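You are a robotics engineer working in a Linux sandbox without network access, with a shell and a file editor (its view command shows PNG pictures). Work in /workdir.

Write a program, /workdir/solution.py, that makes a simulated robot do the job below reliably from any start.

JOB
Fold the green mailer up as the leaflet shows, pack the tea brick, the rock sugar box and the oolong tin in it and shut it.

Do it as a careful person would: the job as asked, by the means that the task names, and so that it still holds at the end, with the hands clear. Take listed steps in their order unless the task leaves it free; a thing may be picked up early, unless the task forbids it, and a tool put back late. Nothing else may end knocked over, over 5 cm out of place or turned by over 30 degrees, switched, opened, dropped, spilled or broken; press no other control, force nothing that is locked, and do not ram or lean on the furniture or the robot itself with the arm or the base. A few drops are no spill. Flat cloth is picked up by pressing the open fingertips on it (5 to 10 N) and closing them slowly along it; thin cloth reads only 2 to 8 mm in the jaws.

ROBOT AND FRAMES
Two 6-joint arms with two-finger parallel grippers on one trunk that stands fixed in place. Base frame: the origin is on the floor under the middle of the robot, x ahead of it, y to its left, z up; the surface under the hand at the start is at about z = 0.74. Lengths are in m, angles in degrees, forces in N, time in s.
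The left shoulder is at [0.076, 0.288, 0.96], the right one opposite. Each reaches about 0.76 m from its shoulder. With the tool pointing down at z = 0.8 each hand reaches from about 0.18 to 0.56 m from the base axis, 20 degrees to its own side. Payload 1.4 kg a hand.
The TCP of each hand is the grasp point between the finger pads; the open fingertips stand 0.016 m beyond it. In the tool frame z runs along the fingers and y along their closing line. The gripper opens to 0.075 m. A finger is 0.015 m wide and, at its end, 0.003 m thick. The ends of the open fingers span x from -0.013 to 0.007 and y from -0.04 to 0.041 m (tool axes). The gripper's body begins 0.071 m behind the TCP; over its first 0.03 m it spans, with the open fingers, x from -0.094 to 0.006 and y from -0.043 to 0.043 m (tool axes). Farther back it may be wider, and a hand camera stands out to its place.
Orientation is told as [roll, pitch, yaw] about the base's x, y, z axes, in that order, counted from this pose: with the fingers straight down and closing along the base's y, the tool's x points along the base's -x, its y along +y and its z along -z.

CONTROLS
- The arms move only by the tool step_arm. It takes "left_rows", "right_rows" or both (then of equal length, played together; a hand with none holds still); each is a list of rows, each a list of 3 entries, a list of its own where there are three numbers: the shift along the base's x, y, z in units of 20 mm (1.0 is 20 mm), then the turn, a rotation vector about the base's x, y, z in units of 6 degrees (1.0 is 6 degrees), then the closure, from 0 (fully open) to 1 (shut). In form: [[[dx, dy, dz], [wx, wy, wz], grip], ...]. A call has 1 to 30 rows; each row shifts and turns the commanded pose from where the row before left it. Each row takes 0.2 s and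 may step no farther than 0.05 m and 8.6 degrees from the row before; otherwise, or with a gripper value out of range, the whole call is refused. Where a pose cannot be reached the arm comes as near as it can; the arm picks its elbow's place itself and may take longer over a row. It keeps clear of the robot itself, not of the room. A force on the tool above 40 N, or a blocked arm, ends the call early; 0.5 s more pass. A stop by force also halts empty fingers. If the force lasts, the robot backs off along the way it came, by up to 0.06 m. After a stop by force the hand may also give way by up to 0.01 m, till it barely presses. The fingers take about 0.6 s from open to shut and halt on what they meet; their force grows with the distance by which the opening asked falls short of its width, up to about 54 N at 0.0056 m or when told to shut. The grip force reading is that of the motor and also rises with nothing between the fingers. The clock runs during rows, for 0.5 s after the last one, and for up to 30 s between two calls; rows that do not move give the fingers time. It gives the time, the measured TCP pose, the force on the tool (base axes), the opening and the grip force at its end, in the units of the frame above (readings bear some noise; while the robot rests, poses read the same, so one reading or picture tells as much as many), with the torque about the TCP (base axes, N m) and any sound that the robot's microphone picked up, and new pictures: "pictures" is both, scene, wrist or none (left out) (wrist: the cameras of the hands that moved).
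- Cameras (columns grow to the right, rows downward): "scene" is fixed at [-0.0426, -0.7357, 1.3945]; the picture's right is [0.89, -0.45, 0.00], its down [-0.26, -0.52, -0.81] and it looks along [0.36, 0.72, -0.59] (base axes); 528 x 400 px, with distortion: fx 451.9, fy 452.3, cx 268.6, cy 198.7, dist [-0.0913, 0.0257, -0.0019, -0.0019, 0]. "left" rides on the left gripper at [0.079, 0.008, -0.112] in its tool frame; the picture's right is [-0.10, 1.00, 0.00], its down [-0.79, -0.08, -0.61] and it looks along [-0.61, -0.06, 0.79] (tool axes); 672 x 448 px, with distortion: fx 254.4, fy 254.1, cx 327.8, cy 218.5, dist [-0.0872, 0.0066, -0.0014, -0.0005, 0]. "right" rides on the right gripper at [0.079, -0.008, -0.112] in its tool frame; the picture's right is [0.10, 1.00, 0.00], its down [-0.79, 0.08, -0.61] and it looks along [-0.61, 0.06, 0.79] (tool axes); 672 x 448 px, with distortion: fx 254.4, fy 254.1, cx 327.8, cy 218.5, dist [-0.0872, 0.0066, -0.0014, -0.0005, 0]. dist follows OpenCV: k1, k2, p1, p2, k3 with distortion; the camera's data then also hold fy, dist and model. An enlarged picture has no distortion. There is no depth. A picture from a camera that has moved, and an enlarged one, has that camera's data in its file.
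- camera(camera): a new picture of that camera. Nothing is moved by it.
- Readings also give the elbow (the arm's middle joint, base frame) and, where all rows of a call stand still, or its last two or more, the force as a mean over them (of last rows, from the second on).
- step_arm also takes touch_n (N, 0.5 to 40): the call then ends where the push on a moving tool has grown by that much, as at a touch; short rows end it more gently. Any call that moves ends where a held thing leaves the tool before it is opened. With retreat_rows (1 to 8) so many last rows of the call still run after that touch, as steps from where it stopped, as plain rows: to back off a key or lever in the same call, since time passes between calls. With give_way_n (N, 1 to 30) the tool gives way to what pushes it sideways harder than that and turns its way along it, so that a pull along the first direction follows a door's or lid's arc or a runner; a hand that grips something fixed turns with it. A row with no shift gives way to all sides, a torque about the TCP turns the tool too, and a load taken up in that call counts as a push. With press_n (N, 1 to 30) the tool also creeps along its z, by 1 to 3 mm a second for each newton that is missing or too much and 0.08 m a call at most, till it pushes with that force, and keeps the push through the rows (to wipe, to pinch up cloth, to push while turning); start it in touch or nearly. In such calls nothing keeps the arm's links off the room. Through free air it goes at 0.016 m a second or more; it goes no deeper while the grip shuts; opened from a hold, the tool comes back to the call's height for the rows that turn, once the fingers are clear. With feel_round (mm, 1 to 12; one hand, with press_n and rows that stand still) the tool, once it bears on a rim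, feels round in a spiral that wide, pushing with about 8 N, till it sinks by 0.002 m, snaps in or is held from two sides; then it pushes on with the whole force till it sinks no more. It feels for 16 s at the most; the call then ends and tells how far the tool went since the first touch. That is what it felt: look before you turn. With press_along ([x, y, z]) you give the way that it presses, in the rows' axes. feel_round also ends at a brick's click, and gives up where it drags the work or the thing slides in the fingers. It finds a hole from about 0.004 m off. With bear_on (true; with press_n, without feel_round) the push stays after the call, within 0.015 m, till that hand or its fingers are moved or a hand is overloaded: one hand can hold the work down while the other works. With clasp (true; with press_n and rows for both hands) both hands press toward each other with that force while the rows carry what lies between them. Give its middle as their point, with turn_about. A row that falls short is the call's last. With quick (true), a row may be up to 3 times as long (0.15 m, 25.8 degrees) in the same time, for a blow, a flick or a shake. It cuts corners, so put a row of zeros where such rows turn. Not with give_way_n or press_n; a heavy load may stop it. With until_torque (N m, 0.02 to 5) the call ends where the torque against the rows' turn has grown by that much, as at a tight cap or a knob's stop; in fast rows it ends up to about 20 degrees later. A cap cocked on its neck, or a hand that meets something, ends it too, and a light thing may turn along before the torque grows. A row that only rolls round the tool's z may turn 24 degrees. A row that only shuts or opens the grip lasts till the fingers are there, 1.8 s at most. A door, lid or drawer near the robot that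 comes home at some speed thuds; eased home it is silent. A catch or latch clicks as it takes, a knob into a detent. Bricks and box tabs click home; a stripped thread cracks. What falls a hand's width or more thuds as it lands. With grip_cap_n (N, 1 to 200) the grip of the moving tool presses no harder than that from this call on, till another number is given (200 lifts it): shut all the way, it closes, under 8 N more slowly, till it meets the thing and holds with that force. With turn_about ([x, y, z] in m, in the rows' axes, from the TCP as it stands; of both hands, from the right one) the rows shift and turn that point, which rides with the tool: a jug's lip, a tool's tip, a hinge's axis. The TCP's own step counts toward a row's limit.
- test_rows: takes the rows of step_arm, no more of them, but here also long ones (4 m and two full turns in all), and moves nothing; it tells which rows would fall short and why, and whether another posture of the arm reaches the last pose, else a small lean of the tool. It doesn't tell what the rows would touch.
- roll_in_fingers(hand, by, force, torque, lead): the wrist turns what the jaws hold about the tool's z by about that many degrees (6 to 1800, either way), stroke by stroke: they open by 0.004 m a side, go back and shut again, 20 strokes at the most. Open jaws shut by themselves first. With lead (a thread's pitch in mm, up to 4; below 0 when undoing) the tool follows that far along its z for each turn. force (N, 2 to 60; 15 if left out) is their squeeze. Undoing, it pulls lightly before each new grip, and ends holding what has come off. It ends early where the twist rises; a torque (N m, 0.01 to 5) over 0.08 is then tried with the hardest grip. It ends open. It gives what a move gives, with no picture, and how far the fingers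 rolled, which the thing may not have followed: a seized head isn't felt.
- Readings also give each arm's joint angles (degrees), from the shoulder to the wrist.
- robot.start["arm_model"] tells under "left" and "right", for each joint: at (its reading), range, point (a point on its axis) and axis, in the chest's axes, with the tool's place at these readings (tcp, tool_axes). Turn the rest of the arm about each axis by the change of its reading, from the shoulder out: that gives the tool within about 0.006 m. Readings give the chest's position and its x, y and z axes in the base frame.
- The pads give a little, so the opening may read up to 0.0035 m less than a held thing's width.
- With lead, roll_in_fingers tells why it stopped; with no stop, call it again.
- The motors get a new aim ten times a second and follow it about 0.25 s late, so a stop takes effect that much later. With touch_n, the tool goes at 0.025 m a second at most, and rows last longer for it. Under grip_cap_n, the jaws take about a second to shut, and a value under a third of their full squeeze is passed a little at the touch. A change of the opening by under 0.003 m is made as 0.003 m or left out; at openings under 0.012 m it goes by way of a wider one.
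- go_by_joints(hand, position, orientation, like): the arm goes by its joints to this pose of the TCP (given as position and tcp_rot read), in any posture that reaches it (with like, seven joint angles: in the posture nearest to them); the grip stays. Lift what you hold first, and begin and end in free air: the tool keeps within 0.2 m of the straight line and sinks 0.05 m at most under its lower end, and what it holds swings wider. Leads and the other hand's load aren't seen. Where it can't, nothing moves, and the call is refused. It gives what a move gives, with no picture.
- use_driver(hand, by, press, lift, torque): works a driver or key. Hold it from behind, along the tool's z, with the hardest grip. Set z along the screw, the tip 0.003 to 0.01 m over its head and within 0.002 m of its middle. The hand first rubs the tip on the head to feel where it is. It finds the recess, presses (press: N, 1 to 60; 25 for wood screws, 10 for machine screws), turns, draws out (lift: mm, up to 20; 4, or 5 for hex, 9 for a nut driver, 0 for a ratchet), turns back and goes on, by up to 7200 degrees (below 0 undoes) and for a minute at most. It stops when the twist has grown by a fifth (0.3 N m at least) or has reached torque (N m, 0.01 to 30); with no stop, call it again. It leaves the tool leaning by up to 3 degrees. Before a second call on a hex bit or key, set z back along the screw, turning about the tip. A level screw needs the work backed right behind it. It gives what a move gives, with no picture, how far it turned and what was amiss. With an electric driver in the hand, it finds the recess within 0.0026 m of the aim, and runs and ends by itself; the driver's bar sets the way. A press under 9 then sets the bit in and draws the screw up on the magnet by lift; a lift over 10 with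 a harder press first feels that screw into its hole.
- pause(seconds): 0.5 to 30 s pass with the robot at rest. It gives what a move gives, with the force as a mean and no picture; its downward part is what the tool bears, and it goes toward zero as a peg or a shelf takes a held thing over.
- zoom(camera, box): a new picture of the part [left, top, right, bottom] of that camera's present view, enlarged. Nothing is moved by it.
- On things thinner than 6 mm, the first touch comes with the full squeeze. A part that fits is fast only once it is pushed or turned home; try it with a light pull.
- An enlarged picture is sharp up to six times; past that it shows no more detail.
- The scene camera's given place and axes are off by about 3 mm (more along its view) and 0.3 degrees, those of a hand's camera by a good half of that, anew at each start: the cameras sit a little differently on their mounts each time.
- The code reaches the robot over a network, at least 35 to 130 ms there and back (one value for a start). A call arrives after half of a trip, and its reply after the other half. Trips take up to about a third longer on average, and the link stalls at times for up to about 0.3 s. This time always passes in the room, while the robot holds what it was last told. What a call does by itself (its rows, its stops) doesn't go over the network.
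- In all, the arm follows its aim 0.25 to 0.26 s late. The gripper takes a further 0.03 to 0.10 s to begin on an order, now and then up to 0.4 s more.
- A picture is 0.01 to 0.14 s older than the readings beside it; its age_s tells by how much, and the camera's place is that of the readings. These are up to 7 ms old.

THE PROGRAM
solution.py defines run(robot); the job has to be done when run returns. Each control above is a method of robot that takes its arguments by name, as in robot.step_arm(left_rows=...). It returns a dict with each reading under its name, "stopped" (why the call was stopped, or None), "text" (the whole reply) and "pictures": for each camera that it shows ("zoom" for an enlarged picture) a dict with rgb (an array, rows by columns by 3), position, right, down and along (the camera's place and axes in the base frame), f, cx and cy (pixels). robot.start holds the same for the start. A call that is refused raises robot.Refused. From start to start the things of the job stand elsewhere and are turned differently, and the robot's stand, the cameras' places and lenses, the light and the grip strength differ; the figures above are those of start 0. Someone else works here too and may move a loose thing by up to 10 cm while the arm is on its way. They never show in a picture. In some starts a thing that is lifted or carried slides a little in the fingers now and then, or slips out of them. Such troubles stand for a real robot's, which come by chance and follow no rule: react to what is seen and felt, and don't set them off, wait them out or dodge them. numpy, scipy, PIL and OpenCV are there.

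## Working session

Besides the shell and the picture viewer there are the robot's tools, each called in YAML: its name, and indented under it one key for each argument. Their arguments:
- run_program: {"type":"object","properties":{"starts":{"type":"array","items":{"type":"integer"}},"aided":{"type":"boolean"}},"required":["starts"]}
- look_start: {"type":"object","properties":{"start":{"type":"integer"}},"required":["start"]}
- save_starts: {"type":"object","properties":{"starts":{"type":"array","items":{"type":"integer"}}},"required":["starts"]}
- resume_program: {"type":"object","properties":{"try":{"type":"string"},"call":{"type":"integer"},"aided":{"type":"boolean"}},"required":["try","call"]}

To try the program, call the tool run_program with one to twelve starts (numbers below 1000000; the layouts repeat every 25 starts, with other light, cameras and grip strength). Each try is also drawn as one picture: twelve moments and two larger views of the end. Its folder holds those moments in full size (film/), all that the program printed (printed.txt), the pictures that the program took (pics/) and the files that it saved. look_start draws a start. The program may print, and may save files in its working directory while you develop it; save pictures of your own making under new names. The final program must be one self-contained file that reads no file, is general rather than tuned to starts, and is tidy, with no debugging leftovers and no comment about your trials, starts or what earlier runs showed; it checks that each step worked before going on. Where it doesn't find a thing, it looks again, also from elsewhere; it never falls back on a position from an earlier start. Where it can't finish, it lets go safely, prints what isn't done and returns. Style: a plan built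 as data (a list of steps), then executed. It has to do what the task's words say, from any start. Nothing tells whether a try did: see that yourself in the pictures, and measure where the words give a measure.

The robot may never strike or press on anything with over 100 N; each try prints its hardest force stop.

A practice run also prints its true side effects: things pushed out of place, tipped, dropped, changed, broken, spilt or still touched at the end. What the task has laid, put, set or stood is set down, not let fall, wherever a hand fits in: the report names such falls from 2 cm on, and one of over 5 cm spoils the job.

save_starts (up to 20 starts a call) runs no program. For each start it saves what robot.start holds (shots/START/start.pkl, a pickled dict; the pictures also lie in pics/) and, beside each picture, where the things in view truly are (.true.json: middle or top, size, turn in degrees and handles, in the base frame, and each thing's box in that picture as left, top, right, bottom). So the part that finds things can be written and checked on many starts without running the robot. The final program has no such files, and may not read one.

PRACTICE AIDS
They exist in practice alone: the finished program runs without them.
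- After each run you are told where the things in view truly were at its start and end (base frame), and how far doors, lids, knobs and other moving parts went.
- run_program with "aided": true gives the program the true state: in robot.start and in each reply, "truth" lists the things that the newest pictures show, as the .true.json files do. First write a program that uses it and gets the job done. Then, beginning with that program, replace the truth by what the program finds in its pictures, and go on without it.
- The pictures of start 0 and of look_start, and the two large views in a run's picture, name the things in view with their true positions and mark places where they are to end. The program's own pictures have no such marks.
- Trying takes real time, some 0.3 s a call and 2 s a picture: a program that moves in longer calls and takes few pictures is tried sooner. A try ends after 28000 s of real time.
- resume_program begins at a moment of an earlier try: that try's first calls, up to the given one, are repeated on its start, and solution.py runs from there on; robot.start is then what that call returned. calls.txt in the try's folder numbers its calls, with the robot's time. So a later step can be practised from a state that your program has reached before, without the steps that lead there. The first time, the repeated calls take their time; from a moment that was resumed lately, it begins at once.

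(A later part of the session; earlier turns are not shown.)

```bash
cd /workdir; cat src/a_geom.py src/b_rig.py
```

```text
"""Fold the green mailer, pack the tea brick, the rock sugar box and the oolong tin, and shut it.

Lengths are in mm, angles in degrees, forces in N. A pose is a 4 x 4 matrix in the base frame.
"""
import copy
from collections import namedtuple
from itertools import product

import cv2
import numpy as np
from scipy import ndimage
from scipy.optimize import least_squares
from scipy.spatial import ConvexHull, cKDTree

TABLE = 740.0
HANDS = ("left", "right")
SIDE = {"left": 1, "right": -1}


class Trouble(Exception):
    """A step did not come out as it should."""


# ---------------------------------------------------------------- geometry

DOWN = np.diag([-1.0, 1.0, -1.0])


def turn(vector):
    return cv2.Rodrigues(np.radians(np.asarray(vector, float)))[0]


def turn_of(R):
    skew = np.array([R[2, 1] - R[1, 2], R[0, 2] - R[2, 0], R[1, 0] - R[0, 1]]) / 2
    sine, cosine = np.linalg.norm(skew), (np.trace(R) - 1) / 2
    if cosine < -0.99:
        return np.degrees(cv2.Rodrigues(np.ascontiguousarray(R))[0].ravel())
    return np.degrees(skew * np.arctan2(sine, cosine) / max(sine, 1e-12))


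def rx(angle):
    return turn([angle, 0, 0])


def ry(angle):
    return turn([0, angle, 0])


def rz(angle):
    return turn([0, 0, angle])


def sin(angle):
    return np.sin(np.radians(angle))


def cos(angle):
    return np.cos(np.radians(angle))


def heading(vector):
    return np.degrees(np.arctan2(vector[1], vector[0]))


def wrap(angle, period=360):
    return (angle + period / 2) % period - period / 2


def pose(position=(0, 0, 0), R=np.eye(3)):
    T = np.eye(4)
    T[:3, :3], T[:3, 3] = R, position
    return T


def inverse(T):
    return pose(-T[:3, :3].T @ T[:3, 3], T[:3, :3].T)


def apply(T, points):
    return np.asarray(points, float) @ T[:3, :3].T + T[:3, 3]


def about(point, R):
    """The motion that turns by R round the point."""
    return pose(point - R @ point, R)


def blend(A, B, share):
    R = turn(share * turn_of(B[:3, :3] @ A[:3, :3].T)) @ A[:3, :3]
    return pose(A[:3, 3] + share * (B[:3, 3] - A[:3, 3]), R)


def gap(A, B):
    """Distance and angle between two poses."""
    return np.linalg.norm(A[:3, 3] - B[:3, 3]), np.linalg.norm(turn_of(A[:3, :3] @ B[:3, :3].T))


def span(start, end, step):
    return np.linspace(start, end, int(np.ceil(abs(end - start) / step)) + 1)


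# ---------------------------------------------------------------- arm kinematics

JOINT_LOW = np.array([-148, -88, 2, -88, 2, -118.0])
JOINT_HIGH = np.array([173, 118, 175, 88, 178, 118.0])
JOINT_SPRING = np.array([80, 80, 80, 10, 10, 10.0])      # N m per radian
JOINT_STICK = np.array([0.08, 0.33, 0.25, 0.2, 0.15, 0.12])  # lag that friction leaves
TIP = pose([-1, 0, 16])                                   # between the fingertips, from the TCP
FULL_OPEN = 75.0


def links(hand, q):
    """Frames of the six joints and of the TCP."""
    s = SIDE[hand]
    frames = [pose([60, 300 * s, 960], rz(-s * q[0]))]
    for step in (pose([20, 0, 0], ry(q[1])), pose([0, 0, 264], ry(q[2] - 90)),
                 pose([245, 0, 60], ry(q[3] - 90)), pose([0, 0, -74], rx(s * (q[4] - 90))),
                 pose(R=rz(s * q[5])), pose([-44, 0, -166.3], DOWN)):
        frames.append(frames[-1] @ step)
    return frames


def joints_for(hand, tcp):
    """Joint angles for a TCP pose, and the room they leave to the limits (below 0: out of reach)."""
    s = SIDE[hand]
    wrist = apply(tcp, [-44, 0, -166.3]) - [60, 300 * s, 960]
    swing = heading(wrist)
    M = rz(-swing) @ tcp[:3, :3] @ DOWN
    pitch = heading([M[2, 2], M[0, 2]])
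    out = np.hypot(wrist[0], wrist[1]) - 20 + 74 * sin(pitch)
    up = wrist[2] + 74 * cos(pitch)
    upper, fore, reach = 264, np.hypot(245, 60), np.hypot(out, up)
    bend = np.degrees(np.arccos(np.clip((reach ** 2 - upper ** 2 - fore ** 2) / (2 * upper * fore), -1, 1)))
    shoulder = heading([up, out]) - heading([upper + fore * cos(bend), fore * sin(bend)])
    elbow = bend + heading([245, 60])
    q = np.array([-s * swing, shoulder, elbow, pitch + 180 - shoulder - elbow,
                  90 - s * np.degrees(np.arcsin(np.clip(M[1, 2], -1, 1))), s * heading([M[1, 1], M[1, 0]])])
    return q, min((q - JOINT_LOW).min(), (JOINT_HIGH - q).min(), (upper + fore - reach) / 2)


def deflection(hand, q, point, force):
    """How far beyond q the joints must aim for the tool to push with this force at this point."""
    s, frames = SIDE[hand], links(hand, q)
    axes = np.array([F[:3, k] * sign for F, k, sign in zip(frames, (2, 1, 1, 1, 0, 2), (-s, 1, 1, 1, s, s))])
    arms = (point - np.array([F[:3, 3] for F in frames[:6]])) / 1000
    return np.degrees(np.cross(axes, arms) @ force / JOINT_SPRING)


# ---------------------------------------------------------------- the grippers' shape, from between the fingertips

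def slab(*sections):
    """Corners of a convex part, from its cross-sections (z, least x, most x, least y, most y)."""
    return np.array([(x, y, z) for z, x0, x1, y0, y1 in sections for x in (x0, x1) for y in (y0, y1)], float)


def filled(corners):
    points = [a + share * (b - a) for a in corners for b in corners for share in np.linspace(0, 0.5, 5)]
    _, first = np.unique(np.round(np.array(points) / 16), axis=0, return_index=True)
    return np.vstack([corners, np.array(points)[first]])


FINGER = [slab((0, -6, 6, 0, 2.5), (-26, -27, 6, 0, 7), (-53, -49, 7, 0, 15)),
          slab((-53, -49, 7, 0, 15), (-73, -95, 8, 0, 22), (-86, -95, 8, 0, 24))]
PALM = [slab((-86, -99, 9, -43, 43), (-109, -99, 9, -43, 43)), slab((-109, -72, -12, -30, 30), (-215, -72, -12, -30, 30)),
        slab((-120, -12, 105, -22, 22), (-155, -12, 105, -22, 22))]
WRIST = slab((-29, 0, 86, -29, 29), (29, 0, 86, -29, 29))     # the fifth joint's motor, in that joint's frame
FINGER_POINTS, PALM_POINTS, WRIST_POINTS = (np.vstack([filled(part) for part in parts]) for parts in (FINGER, PALM, [WRIST]))
FACES = [np.unique(ConvexHull(part).equations.round(6), axis=0) for part in FINGER + PALM + [WRIST]]
CAMERA_PLACE, CAMERA_TILT = np.array([80, 0, -128]), 17
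CUBE = slab((-1, -1, 1, -1, 1), (1, -1, 1, -1, 1))


def jaws(finger, opening):
    return [(finger + [0, opening / 2, 0]) * [1, s, 1] for s in (1, -1)]


def tool(roll=0, pitch=0, yaw=0):
    """The tool's axes, turned by yaw about the upright, then leant by pitch about y and by roll about x."""
    return rx(roll) @ ry(pitch) @ rz(yaw) @ DOWN


def looking_at(target, axes, distance):
    """The fingertip pose from which the hand's camera has the target in the free part of its picture."""
    sight = np.array([-sin(CAMERA_TILT), 0, cos(CAMERA_TILT)])
    return pose(target - axes @ (CAMERA_PLACE + distance * sight), axes)


# ---------------------------------------------------------------- the arms

OPEN, SHUT = 0.0, 1.0
# A fingertip pose, the force to exert, the closure, and where along the closing line the force acts.
Way = namedtuple("Way", "tip push grip touch", defaults=((0, 0, 0), None, 0))


def closure(opening):
    return float(np.clip(1 - opening / FULL_OPEN, OPEN, SHUT))


class Hand:
    """One arm. Its poses are the true ones of the point between the fingertips."""

    def __init__(self, name, reply):
        self.name, self.side = name, SIDE[name]
        self.offset, self.mount = np.zeros(6), np.eye(4)
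        self.read(reply)
        self.eye = inverse(self.reading) @ camera_pose(reply["pictures"][name])
        self.restart(closure(self.opening))

    def read(self, reply):
        roll, pitch, yaw = reply[self.name + "_tcp_rot"]
        self.reading = pose(1000 * np.array(reply[self.name + "_position"]), rz(yaw) @ ry(pitch) @ rx(roll) @ DOWN)
        self.q = joints_for(self.name, self.reading)[0]
        self.opening = 1000 * reply[self.name + "_gripper_width"]

    def restart(self, grip):
        """Go on from where the arm stands, as the robot does after a stop."""
        self.command, self.way = self.reading, Way(self.tip, np.zeros(3), grip)
        self.goal, self.lean, self.trim = self.q + self.offset, np.zeros(6), np.zeros(3)

    @property
    def aim(self):
        return self.way.tip

    @property
    def tip(self):
        return self.tip_at(self.q + self.offset)

    def tip_at(self, q):
        return links(self.name, q)[-1] @ TIP

    def joints(self, tip):
        return joints_for(self.name, tip @ inverse(TIP))[0]

    def room(self, tip):
        """How far the arm is from its limits, and its wrist from the robot's body, at this pose."""
        wrist = apply(tip, [-43, 0, -182])
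        return min(joints_for(self.name, tip @ inverse(TIP))[1],
                   max(wrist[0] - 205, abs(wrist[1]) - 330) / 3)

    def reaches(self, tips):
        """Whether none of these poses is out of reach, or farther out than the present one."""
        return min(map(self.room, tips)) >= min(0, self.room(self.aim) - 1)

    def points(self, tip, opening=None):
        """Points all over the gripper."""
        opening = self.opening if opening is None else opening
        return np.vstack([apply(tip, np.vstack(jaws(FINGER_POINTS, opening) + [PALM_POINTS])), apply(self.wrist(tip), WRIST_POINTS)])

    def wrist(self, tip):
        return links(self.name, self.joints(tip))[4]

    def margin(self, tip, opening, points):
        """How far the nearest of these points is outside the gripper and the wrist, at least."""
        palm, wrist = apply(inverse(tip), points), apply(inverse(self.wrist(tip)), points)
        jaw = np.c_[palm[:, 0], abs(palm[:, 1]) - opening / 2, palm[:, 2]]
        return min((local @ faces[:, :3].T + faces[:, 3]).max(1).min(initial=99)
                   for local, faces in zip([jaw, jaw, palm, palm, palm, wrist], FACES))

    def parts(self):
        """Corners of the convex parts of the gripper, and of the arm behind it."""
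        frames = links(self.name, self.q + self.offset)
        gripper = [jaw for part in FINGER for jaw in jaws(part, self.opening)] + PALM
        arm = [np.vstack([apply(F, CUBE * 42) for F in frames[k:k + 2]]) for k in (1, 2, 3)]
        return [apply(self.tip, part) for part in gripper] + arm + [apply(frames[4], WRIST)]

    def row(self, way):
        """The row for step_arm. It aims beyond the pose by what friction and the push take from the soft joints."""
        q = self.joints(pose(self.trim) @ way.tip)
        self.lean = np.clip(self.lean + (q - self.goal) / 0.1, -1, 1)
        self.goal, self.way = q, way
        bent = deflection(self.name, q, apply(way.tip, [0, way.touch, 0]), way.push)
        before = self.command
        self.command = links(self.name, q - self.offset + self.lean * JOINT_STICK + bent)[-1]
        return [((self.command - before)[:3, 3] / 20).tolist(),
                (turn_of(self.command[:3, :3] @ before[:3, :3].T) / 6).tolist(), float(way.grip)]

    def complete(self, ways):
        """The ways with every push and grip filled in, after the present one."""
        out = [self.way]
        for way in ways if isinstance(ways, list) else [ways]:
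            way = way if isinstance(way, Way) else Way(way)
            out.append(way._replace(push=np.array(way.push, float), grip=out[-1].grip if way.grip is None else way.grip))
        return out


class Rig:
    """Both arms and the cameras."""

    def __init__(self, robot):
        self.robot = robot
        self.left, self.right = self.hands = [Hand(name, robot.start) for name in HANDS]
        self.obstacles = np.zeros((0, 3))
        self.clicks = 0

    def other(self, hand):
        return self.right if hand is self.left else self.left

    def note(self, reply):
        for hand in self.hands:
            hand.read(reply)
        self.clicks += str(reply.get("heard")).count("click")

    def move(self, paths, pace=30, rest=0, may_stop=False, **options):
        """Take the hands through their ways in step, pace mm a row. Gives the reason if the robot stopped."""
        paths = {hand: hand.complete(ways) for hand, ways in paths.items()}
        count = max(map(len, paths.values()))
        paths = {hand: ways + ways[-1:] * (count - len(ways)) for hand, ways in paths.items()}
        steps = []
        for k in range(1, count):
            legs = {hand: ways[k - 1:k + 1] for hand, ways in paths.items()}
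            rows = max(max(np.divide(gap(a.tip, b.tip), (pace, 5.5))) + np.linalg.norm(b.push - a.push) / 5
                       for a, b in legs.values())
            for share in np.linspace(0, 1, max(1, int(np.ceil(rows - 0.15))) + 1)[1:]:
                steps.append({hand: Way(blend(a.tip, b.tip, share), a.push + share * (b.push - a.push), b.grip,
                                        b.touch or a.touch) for hand, (a, b) in legs.items()})
        steps += steps[-1:] * rest
        if not all(hand.reaches(step[hand].tip for step in steps) for hand in paths):
            raise Trouble("a pose is out of reach")
        for first in range(0, len(steps), 30):
            rows = {hand.name + "_rows": [hand.row(step[hand]) for step in steps[first:first + 30]] for hand in paths}
            stop = self.send(rows, options)
            if stop:
                for hand in paths:
                    hand.restart(hand.way.grip)
                if may_stop:
                    return stop
                raise Trouble(f"the arm stopped: {stop}")
        return None

    def send(self, rows, options):
        try:
            reply = self.robot.step_arm(pictures="none", **rows, **options)
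        except self.robot.Refused as refusal:
            return str(refusal)
        self.note(reply)
        return reply["stopped"] or next((str(value) for key, value in reply.items() if "reach" in key), None)

    def refresh(self, hand):
        """The hand, with readings that are up to date."""
        self.note(self.robot.pause(seconds=0.5))
        return hand

    def settle(self, *hands, within=0.9):
        """In free air: take up what the soft joints leave, till the fingertips are at their aim."""
        for _ in range(3):
            off = [hand for hand in hands if gap(hand.tip, hand.aim)[0] > within]
            if not off:
                return
            for hand in off:
                hand.trim = np.clip(hand.trim + 0.8 * (hand.aim - hand.tip)[:3, 3], -6, 6)
            self.move({hand: hand.aim for hand in off}, rest=1)

    def set_grip(self, hand, grip, cap=200):
        rows = int(np.ceil(abs(grip - hand.way.grip) * (3 if cap == 200 else 5)))
        return self.move({hand: hand.way._replace(grip=grip)}, rest=rows, may_stop=True, grip_cap_n=cap)

    def travel(self, hand, goal, grip=None, load=np.zeros((0, 3))):
        """Go through free air: up, across and down, no higher than it takes to keep clear of everything."""
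        if hand.room(goal) < 0:
            raise Trouble("a pose is out of reach")
        other = self.other(hand)
        things = cKDTree(np.vstack([self.obstacles, other.points(other.tip)]))
        opening = max(hand.opening, 0 if grip is None else FULL_OPEN * (1 - grip))

        def clearance(tip):
            points = np.vstack([hand.points(tip, opening), apply(tip, load)])
            apart = np.linalg.norm(apply(tip, [-43, 0, -140]) - apply(other.aim, [-43, 0, -140])) - 125
            return min(things.query(points, distance_upper_bound=60)[0].min(), points[:, 2].min() - TABLE, apart)

        def raised(tip, level):
            choices = [pose([*tip[:2, 3], level], ry(pitch) @ tip[:3, :3]) for pitch in (0, -15, -30, -45)]
            return tip if tip[2, 3] >= level else next((high for high in choices if hand.room(high) > 5), choices[0])

        needed = np.array([clearance(hand.aim) - 4, 28, clearance(goal) - 4]).clip(max=28)
        routes = []
        for level in TABLE + np.array([0, 50, 90, 140, 200, 260, 310]):
            a, b = raised(hand.aim, level), raised(goal, level)
            qa, qb = hand.joints(a), hand.joints(b)
            across = [hand.tip_at(qa + s * (qb - qa)) for s in span(0, 1, 4 / (abs(qb - qa).max() + 4))]
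            legs = [[blend(p, q, s) for s in span(0, 1, 25 / (gap(p, q)[0] + 25))] for p, q in ((hand.aim, a), (b, goal))]
            if not hand.reaches(across + legs[0] + legs[1]):
                continue
            shares = np.linspace(0, 1, len(across))
            wanted = np.minimum(28, np.minimum(needed[0] + 120 * shares, needed[2] + 120 * shares[::-1]))
            spare = min(min(clearance(tip) - need for tip, need in zip(across, wanted)),
                        *(clearance(tip) - need for leg, need in zip(legs, needed[::2]) for tip in leg))
            routes.append((min(spare, 0), -level, [a, a] + across[1:] + [b, goal]))
            if spare >= 0:
                break
        if not routes or max(routes)[0] < -14:
            raise Trouble(f"the {hand.name} hand has no free way")
        route = max(routes)[2]
        self.move({hand: [route[0]] + [Way(tip, grip=grip) for tip in route[1:]]}, pace=36, rest=1,
                  **({} if grip is None else {"grip_cap_n": 200}))

    def view(self, hand=None, doubt=(1.5, 0.3)):
        """A picture from this hand's camera, or from the scene camera, with the arms in it masked."""
        camera = hand.name if hand else "scene"
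        picture = self.robot.camera(camera=camera)["pictures"][camera]
        where = camera_pose(picture)
        if hand:
            hand.q = joints_for(hand.name, where @ inverse(hand.eye))[0]
            where = hand.tip @ inverse(TIP) @ hand.eye @ hand.mount
        view = View(picture, where, doubt if hand else (4, 0.3))
        for arm in self.hands:
            view.hide(arm.parts()[:5] if arm is hand else arm.parts())
        return view
```

```bash
cd /workdir; cat src/c_box.py src/d_look.py src/d_things.py
```

```text
# ---------------------------------------------------------------- the mailer
# Its frame: origin under the middle of the base, x to the right side wall, y to the lid.

CARD = 2.7
HALF_LENGTH, HALF_WIDTH, HEIGHT = 98.0, 58.8, 58.4
Panel = namedtuple("Panel", "name parent hinge axis outline")


def cut_panels():
    """The panels of the flat blank. In an outline, the edge that leaves a corner (x, y, 0) is a crease."""
    def both_halves(half):
        mirrored = [(-x, y) + tuple(before[2:]) for (x, y, *_), before in zip(half[::-1], half[-2::-1] + [(0, 0, 0)])]
        return half + mirrored

    panels = [
        Panel("base", None, (0, 0), (0, 0), [(98, -59, 0), (98, 58.6, 0), (-98, 58.6, 0), (-98, -59, 0)]),
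        Panel("front", "base", (0, -59), (-1, 0),
              both_halves([(0, -107), (7, -109.5), (10.5, -117.6), (95, -117.6, 0), (96, -59, 0)])),
        Panel("back", "base", (0, 58.6), (1, 0), [(96, 58.6, 0), (96, 116.6, 0), (-96, 116.6, 0), (-96, 58.6, 0)]),
        Panel("lid", "back", (0, 116.6), (1, 0), [(88, 116.6, 0), (88, 231.6, 0), (-88, 231.6, 0), (-88, 116.6, 0)]),
        Panel("flap", "lid", (0, 231.6), (1, 0),
              both_halves([(83.3, 231.6), (83.3, 262), (80, 273), (72, 281.5), (60.5, 284.3), (0, 284.3)])),
    ]
    right_side = [
        Panel("front ear", "front", (96, 0), (0, -1),
              [(96, -116), (125.5, -114), (150.6, -99.5), (150.6, -66), (147, -63), (96, -62.5, 0)]),
        Panel("back ear", "back", (96, 0), (0, -1),
              [(96, 62.5), (147, 63), (150.8, 66), (150.8, 99), (126.5, 113), (96, 115, 0)]),
        Panel("wall", "base", (98, 0), (0, -1), [(98, -60.5), (156.6, -60.5, 0), (156.6, 60.5), (98, 60.5, 0)]),
        Panel("top", "wall", (156.6, 0), (0, -1), [(156.6, -57), (163, -56.6, 0), (163, 56.6), (156.6, 57, 0)]),
        Panel("inner", "top", (163, 0), (0, -1),
              [(163, -56.6), (220.7, -53.3), (220.7, -42), (224.3, -40), (224.3, -23), (220.7, -21), (220.7, 21),
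               (224.3, 23), (224.3, 40), (220.7, 42), (220.7, 53.3), (163, 56.6, 0)]),
        Panel("wing", "lid", (88, 0), (0, -1),
              [(88, 118), (93.8, 120.3), (105.5, 126), (113, 131.7), (127, 149), (137.3, 168.3), (137.3, 208.3),
               (88, 225.7, 0)]),
    ]
    shared = {p.name for p in panels}
    for side, s in (("right", 1), ("left", -1)):
        for p in right_side:
            panels.append(Panel(f"{side} {p.name}", p.parent if p.parent in shared else f"{side} {p.parent}",
                                (s * p.hinge[0], 0), (0, -s), [(s * c[0],) + c[1:] for c in p.outline]))
    return panels


PANELS = cut_panels()
INDEX = {p.name: i for i, p in enumerate(PANELS)}
MAP_CORNER = np.array([-240, -130])


def chart_panels():
    """A 1 mm map of the blank (panel number + 1), points along all edges, and which crease moves which panel."""
    chart = np.zeros((430, 480), np.uint8)
    moves = np.zeros((len(PANELS), len(PANELS)))
    edges = []
    for i, p in enumerate(PANELS):
        corners = np.array([c[:2] for c in p.outline], float)
        cv2.fillPoly(chart, [np.round((corners - MAP_CORNER) * 8).astype(np.int32)], i + 1, shift=3)
        if p.parent:
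            moves[i] = moves[INDEX[p.parent]]
            moves[i, i] = 1
        winding = np.sign(cv2.contourArea(corners.astype(np.float32), True))
        for corner, a, b in zip(p.outline, corners, np.roll(corners, -1, 0)):
            length = np.linalg.norm(b - a)
            for d in np.arange(3, length - 2, 4) if length > 9 else ():
                along = (b - a) / length
                edges.append([i, len(corner) == 2, *(a + d * along), winding * along[1], -winding * along[0]])
    return chart, moves, np.array(edges)


CHART, MOVES, EDGES = chart_panels()
EDGE_PANEL, EDGE_IS_CUT = EDGES[:, 0].astype(int), EDGES[:, 1] > 0


def panel_at(points):
    """The number of the panel at these points of the flat blank, -1 beside it."""
    cell = np.round(np.clip(points[..., :2] - MAP_CORNER, 0, [479, 429])).astype(int)
    return CHART[cell[..., 1], cell[..., 0]].astype(int) - 1


class Mailer:
    """Where the mailer lies and how far each crease is folded."""

    def __init__(self, where):
        self.pose = where
        self.angles = np.zeros(len(PANELS))

    def __getitem__(self, name):
        return self.angles[INDEX[name]]

    def __setitem__(self, name, angle):
        self.angles[INDEX[name]] = angle

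    def folded(self, angles):
        """A copy with these creases at other angles."""
        other = copy.deepcopy(self)
        for name, angle in angles.items():
            other[name] = angle
        return other

    def frame(self, name):
        return self.frames()[INDEX[name]]

    @property
    def yaw(self):
        return heading(self.pose[:, 0])

    def level(self):
        """Its frame with the base flat on the table."""
        return pose([*self.pose[:2, 3], TABLE], rz(self.yaw))

    def frames(self):
        """For each panel, the motion from the flat blank to the base frame."""
        out = [self.pose]
        for p, angle in zip(PANELS[1:], self.angles[1:]):
            out.append(out[INDEX[p.parent]] @ about(np.array([*p.hinge, CARD / 2]), turn(angle * np.array([*p.axis, 0]))))
        return np.array(out)

    def cloud(self):
        """Points spread over all of the card."""
        grid = np.mgrid[-224:225:8, -116:285:8].reshape(2, -1).T
        flat = np.vstack([grid[panel_at(grid) >= 0], EDGES[:, 2:4]])
        frames = self.frames()[np.r_[panel_at(flat[:-len(EDGES)]), EDGE_PANEL]]
        return np.einsum("nij,nj->ni", frames[:, :3, :2], flat) + frames[:, :3, 2] * CARD / 2 + frames[:, :3, 3]


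# ---------------------------------------------------------------- pictures

def camera_pose(picture):
    U, _, V = np.linalg.svd(np.array([picture["right"], picture["down"], picture["along"]]).T)
    return pose(np.array(picture["position"]) * 1000, U @ V)


class View:
    """A picture with the place of its camera."""

    def __init__(self, picture, where, doubt):
        self.picture, self.pose, self.doubt = picture, where, doubt
        self.rgb = cv2.GaussianBlur(picture["rgb"].astype(np.float32), (0, 0), 0.7)
        red, green, blue = np.moveaxis(self.rgb, 2, 0)
        self.green = (green - 0.7 * red - 0.3 * blue) / (self.rgb.mean(2) + 12)
        self.blind = np.zeros(red.shape, np.float32)

    def pixels(self, points):
        c, local = self.picture, apply(inverse(self.pose), points)
        depth = np.maximum(local[..., 2], 1.0)
        x, y = local[..., 0] / depth, local[..., 1] / depth
        if c.get("dist") is not None:
            k1, k2, p1, p2, _ = c["dist"]
            r = np.minimum(x * x + y * y, 3.5)
            k = 1 + k1 * r + k2 * r * r
            x, y = x * k + 2 * p1 * x * y + p2 * (r + 2 * x * x), y * k + p1 * (r + 2 * y * y) + 2 * p2 * x * y
        return np.stack([c["f"] * x + c["cx"], c.get("fy", c["f"]) * y + c["cy"]], -1)

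    def undistorted(self, pixels):
        """Where these pixels would lie, from the picture's centre, without the lens's distortion."""
        c = self.picture
        lens = np.array([[c["f"], 0, c["cx"]], [0, c.get("fy", c["f"]), c["cy"]], [0, 0, 1]])
        dist = None if c.get("dist") is None else np.array(c["dist"], float)
        return c["f"] * cv2.undistortPoints(pixels[:, None].astype(float), lens, dist)[:, 0]

    def hide(self, parts):
        """Mask what these convex parts cover."""
        for corners in parts:
            points = (corners[:, None] + np.linspace(0, 0.5, 3)[:, None, None, None] * (corners - corners[:, None])).reshape(-1, 3)
            points = points[apply(inverse(self.pose), points)[:, 2] > 25]
            if len(points):
                outline = cv2.convexHull(np.round(self.pixels(points)).clip(-3000, 3000).astype(np.int32))
                cv2.fillConvexPoly(self.blind, outline, 1)
                cv2.polylines(self.blind, [outline], True, 1, 7)

    def read(self, layer, pixels):
        """The layer's values at a 2-D array of pixels; NaN where the camera can't see."""
        grid = pixels.astype(np.float32)
        values = cv2.remap(layer, grid, None, cv2.INTER_LINEAR)
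        values[cv2.remap(self.blind, grid, None, cv2.INTER_LINEAR, borderValue=1) > 0] = np.nan
        return values


def nearest_card(frames, eye, points):
    """How far along each sight line (1 is at the point) the first card lies; inf where there is none."""
    R, origin = frames[:, :3, :3], frames[:, :3, 3]
    start = np.einsum("pji,pj->pi", R, eye - origin)[:, None]
    ray = (points - eye) @ R
    share = (CARD / 2 - start[..., 2]) / np.where(abs(ray[..., 2]) < 1e-6, 1e-6, ray[..., 2])
    hit = (panel_at(start + share[..., None] * ray) == np.arange(len(frames))[:, None]) & (share > 0)
    return np.where(hit, share, np.inf).min(0)


def green_borders(mailer, view):
    """Where green should end in the view: at the outline, and at cut edges that show their brown inside."""
    frames, eye = mailer.frames(), view.pose[:3, 3]
    R, origin = frames[EDGE_PANEL, :3, :3], frames[EDGE_PANEL, :3, 3]
    middle = np.einsum("nij,nj->ni", R[..., :2], EDGES[:, 2:4]) + R[..., 2] * CARD / 2 + origin
    outward = np.einsum("nij,nj->ni", R[..., :2], EDGES[:, 4:6])
    sight = eye - middle
    distance = np.linalg.norm(sight, axis=1)
    face = R[..., 2] * np.sign((sight * R[..., 2]).sum(1))[:, None]
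    points = middle + face * CARD / 2
    across = np.cross(np.cross(face, outward), sight)
    across *= (np.sign((across * outward).sum(1)) / (np.linalg.norm(across, axis=1) + 1e-9))[:, None]
    pixel = distance / view.picture["f"]
    brown = EDGE_IS_CUT & (-(across * face).sum(1) * CARD > 1.2 * pixel)
    beyond = nearest_card(frames, eye, points + across * (CARD + 2 * pixel)[:, None])
    within = nearest_card(frames, eye, points - outward * 1.5)
    wide = (across * outward).sum(1) > 0.12
    shown = wide & (within > 1 - 2 / distance) & (np.isinf(beyond) | brown & (beyond > 1 + 1.5 / distance))
    shown &= apply(inverse(view.pose), points)[:, 2] > 40
    points, across = points[shown], across[shown]
    at = view.pixels(points)
    along = view.pixels(points + np.cross(face, outward)[shown]) - at
    normal = along[:, ::-1] * [1, -1] / (np.linalg.norm(along, axis=1)[:, None] + 1e-9)
    normal *= np.sign(((view.pixels(points + across) - at) * normal).sum(1))[:, None]
    return points, EDGE_PANEL[shown], at, normal


def border_offsets(view, at, normal, reach):
    """For each expected border: how many pixels further out green really ends, and whether that is found or seen."""
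    steps = np.arange(-reach - 3, reach + 3.1, 0.5)
    profile = view.read(view.green, at[:, None] + steps[:, None] * normal[:, None])
    drop = np.nan_to_num(-ndimage.gaussian_filter1d(profile, 1.6, axis=1, order=1))
    weighed = np.minimum(drop, 0.04 + 0.2 * drop) * (1 - 0.5 * (steps / (reach + 3)) ** 2)
    k, i = 6 + weighed[:, 6:-6].argmax(1), np.arange(len(at))
    before, peak, after = drop[i, k - 1], drop[i, k], drop[i, k + 1]
    offset = steps[k] + np.clip(0.25 * (before - after) / np.minimum(before - 2 * peak + after, -1e-6), -0.5, 0.5)
    found = (peak > 0.015) & (profile[i, k - 4] > GREEN) & (abs(steps[k]) < reach)
    return offset, found, ~np.isnan(profile[:, len(steps) // 2])


GREEN = 0.17
Fit = namedtuple("Fit", "mailer views spread support misfit")


def fit_mailer(guess, views, pose_doubt, angle_doubt, reaches):
    """Move the model, and the cameras within their doubt, till its borders lie on those in the pictures."""
    mailer, views, count = copy.deepcopy(guess), [copy.copy(v) for v in views], len(PANELS)
    doubt = np.concatenate([pose_doubt, angle_doubt] + [np.repeat(v.doubt, 3) for v in views]) + 1e-4
    moved = np.zeros(len(doubt))
    for reach in reaches:
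        frames = mailer.frames()
        axes = np.array([F[:3, :2] @ p.axis for F, p in zip(frames, PANELS)])
        pivots = np.array([apply(F, [*p.hinge, CARD / 2]) for F, p in zip(frames, PANELS)])
        rows, errors, seen = [np.zeros((0, len(doubt)))], [np.zeros(0)], 0
        for k, view in enumerate(views):
            points, panel, at, normal = green_borders(mailer, view)
            if not len(points):
                continue
            offset, found, visible = border_offsets(view, at, normal, reach)
            seen += visible.sum()
            points, panel, at, normal = points[found], panel[found], at[found], normal[found]
            slope = np.stack([((view.pixels(points + d) - at) * normal).sum(1) for d in np.eye(3)], 1)
            J = np.zeros((len(points), len(doubt)))
            J[:, :3], J[:, 3:6] = slope, np.radians(np.cross(points - mailer.pose[:3, 3], slope))
            J[:, 6:6 + count] = np.radians(np.einsum("npi,ni->np", np.cross(axes, points[:, None] - pivots), slope)) * MOVES[panel]
            first = 6 + count + 6 * k
            J[:, first:first + 6] = -np.hstack([slope, np.radians(np.cross(points - view.pose[:3, 3], slope))])
            rows.append(J)
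            errors.append(offset[found])
        J, error, step = np.vstack(rows), np.concatenate(errors), np.zeros(len(doubt))
        for scale in np.geomspace(reach / 2, max(reach / 8, 0.6), 6):
            weight = 1 / (1 + ((error - J @ step) / scale) ** 2) / (2 * scale) ** 2
            normal_matrix = J.T @ (J * weight[:, None]) + np.diag(doubt ** -2)
            step = np.linalg.solve(normal_matrix, J.T @ (weight * error) - moved / doubt ** 2)
        moved += step
        mailer.pose = pose(mailer.pose[:3, 3] + step[:3], turn(step[3:6]) @ mailer.pose[:3, :3])
        mailer.angles += step[6:6 + count]
        for view, d in zip(views, step[6 + count:].reshape(-1, 6)):
            view.pose = pose(view.pose[:3, 3] + d[:3], turn(d[3:]) @ view.pose[:3, :3])
    left = abs(error - J @ step)
    return Fit(mailer, views, np.linalg.inv(normal_matrix), (left < 1.2).sum(), 1 - (left < 1.2).sum() / max(seen, 1))


# ---------------------------------------------------------------- finding the mailer, and the arms' own errors

WIDE, NEAR, FINE = (40, 25, 14, 8, 4, 3), (16, 10, 6, 4, 3), (7, 4, 3)
ON_TABLE = np.array([1, 1, 0, 0, 0, 0.5])
STIFF = np.zeros(len(PANELS))
Sighting = namedtuple("Sighting", "hand q camera seen weight")


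def search_mailer(mailer, views, reach, turn_reach, angle_doubt=STIFF):
    """Try the places on the table where much of the model falls on green, and give the best fit."""
    own = inverse(mailer.level())
    shape = apply(own, mailer.cloud())[::17]
    places = np.array([(x, y, 0) for x in span(-reach, reach, 18) for y in span(-reach, reach, 18)]) + mailer.level()[:3, 3]
    yaws = mailer.yaw + span(-turn_reach, turn_reach, 9)
    scores = np.zeros((len(yaws), len(places)))
    for view in views:
        bright = view.rgb.mean(2) > 0.45 * np.percentile(view.rgb.mean(2), 80)
        layer = cv2.GaussianBlur(np.where(view.green > GREEN, 1, -1.0 * bright).astype(np.float32), (0, 0), 2)
        for k, yaw in enumerate(yaws):
            scores[k] += np.nansum(view.read(layer, view.pixels(places[:, None] + shape @ rz(yaw).T)), 1)
    fits = []
    for k in np.argsort(-scores.max(1))[:10]:
        guess = copy.deepcopy(mailer)
        guess.pose = pose(places[scores[k].argmax()], rz(yaws[k])) @ own @ mailer.pose
        fits.append(fit_mailer(guess, views, 15 * ON_TABLE, angle_doubt, WIDE))
        if fits[-1].misfit < 0.15:
            break
    return max(fits, key=merit)


def merit(fit):
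    return fit.support * (1 - fit.misfit)


def track_mailer(mailer, views, unsure, shift):
    """Fit from the expected state, trying each unsure crease over its range; search if it has been moved."""
    angle_doubt = np.full(len(PANELS), 1.5)
    mailer = copy.deepcopy(mailer)
    for name, (least, most) in unsure.items():
        mailer[name], angle_doubt[INDEX[name]] = np.clip(mailer[name], least, most), 15
    pose_doubt = shift * ON_TABLE + [0, 0, 0.2, 0.2, 0.2, 0]
    best = fit_mailer(mailer, views, pose_doubt, angle_doubt, WIDE if shift > 8 else NEAR)
    if best.misfit > 0.45:
        best = max(best, search_mailer(mailer, views, 126, 27, angle_doubt), key=merit)
    for name, (least, most) in unsure.items():
        for angle in span(least, most, 14):
            if abs(angle - best.mailer[name]) > 6:
                guess = copy.deepcopy(best.mailer)
                guess[name] = angle
                fit = fit_mailer(guess, views, pose_doubt, angle_doubt, NEAR)
                best = fit if merit(fit) > merit(best) + 2 else best
    return best


def sight_blank(rig, hand, blank, doubt):
    """Where the flat blank says that this hand's camera is, or None."""
    view = rig.view(hand, doubt)
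    fit = fit_mailer(blank, [view], np.zeros(6), STIFF, WIDE)
    if fit.support < 70 or fit.misfit > 0.4:
        return None
    spread = 4 * fit.spread[-6:, -6:] + np.diag([0.3] * 3 + [0.06] * 3) ** 2
    return Sighting(hand.name, hand.q, hand.eye, inverse(blank.pose) @ fit.views[0].pose,
                    np.linalg.cholesky(np.linalg.inv(spread)).T @ np.kron(np.eye(2), blank.pose[:3, :3]))


def solve_arms(rounds):
    """Joint offsets and camera mounts of both arms, and the blank's place in each round (its pose, the sightings)."""
    def unpack(x):
        arms = {name: (p[:6], pose(p[6:9], turn(p[9:]))) for name, p in zip(HANDS, x[:24].reshape(2, 12))}
        return arms, [blank @ pose([a, b, 0], rz(c)) for (blank, _), (a, b, c) in zip(rounds, x[24:].reshape(-1, 3))]

    def errors(x):
        arms, blanks = unpack(x)
        out = []
        for blank, (_, sightings) in zip(blanks, rounds):
            for s in sightings:
                offset, mount = arms[s.hand]
                camera = inverse(blank) @ links(s.hand, s.q + offset)[-1] @ s.camera @ mount
                out.append(s.weight @ np.r_[(camera - s.seen)[:3, 3], turn_of(camera[:3, :3] @ s.seen[:3, :3].T)])
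        return np.concatenate(out + [x / doubt])

    doubt = np.r_[np.tile(np.repeat([3, 1.2, 0.15], [6, 3, 3]), 2), np.full(3 * len(rounds), 30)]
    rough = least_squares(errors, np.zeros(len(doubt)), x_scale=doubt, max_nfev=4)
    best = least_squares(errors, rough.x, x_scale=doubt, loss="soft_l1", f_scale=2.5, max_nfev=8)
    return *unpack(best.x), np.sqrt(np.mean(best.fun[:-len(doubt)][-6 * len(rounds[-1][1]):] ** 2))


# ---------------------------------------------------------------- finding the things to pack

# size; by how much red exceeds blue in it; its hue (yellow 0, red 1); the height where that colour begins;
# the turn after which it looks the same
Item = namedtuple("Item", "name size warm hue shown symmetry")
BRICK = Item("tea brick", (70, 45, 18), (0.14, 0.55), (0.3, 0.62), 0, 180)
SUGAR = Item("rock sugar box", (66, 42, 20), (0.33, 3), (0.04, 0.32), 0, 180)
TIN = Item("oolong tin", (53, 53, 21), (0.12, 3), (0.64, 2), 11, 15)
ITEMS = (BRICK, SUGAR, TIN)
Spot = namedtuple("Spot", "place support")


def body(item, bottom=0):
    """Points round the item's top and bottom, from the middle of its foot."""
    length, width, height = item.size
    turns = np.arange(0, 360, 15)
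    rim = np.stack([cos(turns), sin(turns)], 1)
    if item.symmetry == 180:
        rim /= abs(rim).max(1)[:, None]
    return np.array([(x * length / 2, y * width / 2, z) for x, y in rim for z in (bottom, height)])


def coloured(item, view):
    """The parts of the picture that have the item's colour, with the bare table taken for white."""
    grid = np.mgrid[340:640:12, -480:480:12, TABLE:TABLE + 1].reshape(3, -1, 1).transpose(2, 1, 0)
    table = view.read(view.rgb, view.pixels(grid))[0]
    table = table[~np.isnan(table[:, 0])]
    if len(table) < 20:
        return np.zeros(view.blind.shape, np.uint8)
    white = np.median(table[table.min(1) >= np.percentile(table.min(1), 70)], axis=0)
    rgb = view.rgb * white.mean() / (white + 1e-3)
    warm, red = ((rgb[..., 0] - rgb[..., k]) / (rgb.mean(2) + 12) for k in (2, 1))
    mask = (item.warm[0] < warm) & (warm < item.warm[1]) & (item.hue[0] * warm < red) & (red < item.hue[1] * warm)
    size = int(np.clip(3 * view.picture["f"] / (view.pose[2, 3] - TABLE), 1, 4)) * 2 + 1
    mask = cv2.morphologyEx(mask.astype(np.uint8), cv2.MORPH_CLOSE, np.ones((3, 3), np.uint8))
    return cv2.morphologyEx(mask, cv2.MORPH_OPEN, cv2.getStructuringElement(cv2.MORPH_ELLIPSE, (size, size)))


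def spot_item(item, view, mailer):
    """Fit the outline of the item, lying flat, to the patches of its colour. Gives the best Spot, or None."""
    spots, corners, eye = [], body(item, item.shown), view.pose[:3, 3]

    def lying(x):
        floor = TABLE + CARD * is_within(mailer, [x[0], x[1], TABLE])
        return pose([x[0], x[1], floor], rz(x[2]))

    def outline(x):
        local = apply(inverse(view.pose) @ lying(x), corners)
        return cv2.convexHull((view.picture["f"] * local[:, :2] / local[:, 2:].clip(1)).astype(np.float32))[:, 0]

    def beyond(x, points):
        """How far the points lie outside the outline, which blur may swell a little."""
        hull = outline(x).astype(float)
        sides = np.roll(hull, -1, 0) - hull
        normals = sides[:, ::-1] * [1, -1] / (np.linalg.norm(sides, axis=1)[:, None] + 1e-9)
        outside = (points @ normals.T - (hull * normals).sum(1))[:, np.linalg.norm(sides, axis=1) > 0.5].max(1)
        return outside + 0.5 - 2.5 * np.tanh(x[3] - 10)

    for contour in cv2.findContours(coloured(item, view), cv2.RETR_EXTERNAL, cv2.CHAIN_APPROX_NONE)[0]:
        points = view.undistorted(contour[:, 0])
        ray = view.pose[:3, :3] @ [*points.mean(0), view.picture["f"]]
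        x, y, _ = eye + ray * (TABLE + 0.7 * item.size[2] - eye[2]) / min(ray[2], -1)
        if len(points) < 24 or not (150 < x < 760 and abs(y) < 700):
            continue
        share = cv2.contourArea(points.astype(np.float32)) / cv2.contourArea(outline([x, y, 0]))
        points = points[view.read(view.blind, contour.transpose(1, 0, 2))[0] == 0][::2]
        if not 0.35 < share < 1.7 or len(points) < 10:
            continue
        fit = min((least_squares(beyond, [x, y, yaw, 10], args=(points,), loss="cauchy", diff_step=1e-4, max_nfev=15)
                   for yaw in np.arange(100, 100 + item.symmetry, 45)), key=lambda fit: fit.cost)
        hull, matched = outline(fit.x), points[abs(fit.fun) < 1.2 + 0.006 * len(points)]
        if 2 * len(matched) > 0.5 * cv2.arcLength(hull, True) and len(matched) > 0.6 * len(points):
            spots.append(Spot(lying(fit.x), len(matched)))
    return max(spots, key=lambda spot: spot.support, default=None)


def is_within(mailer, points, rim=0):
    """Whether all these points are over the mailer's base, this far from its creases."""
    return bool((abs(apply(inverse(mailer.level()), points)[..., :2]) < np.array([HALF_LENGTH, HALF_WIDTH]) - rim).all())
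```

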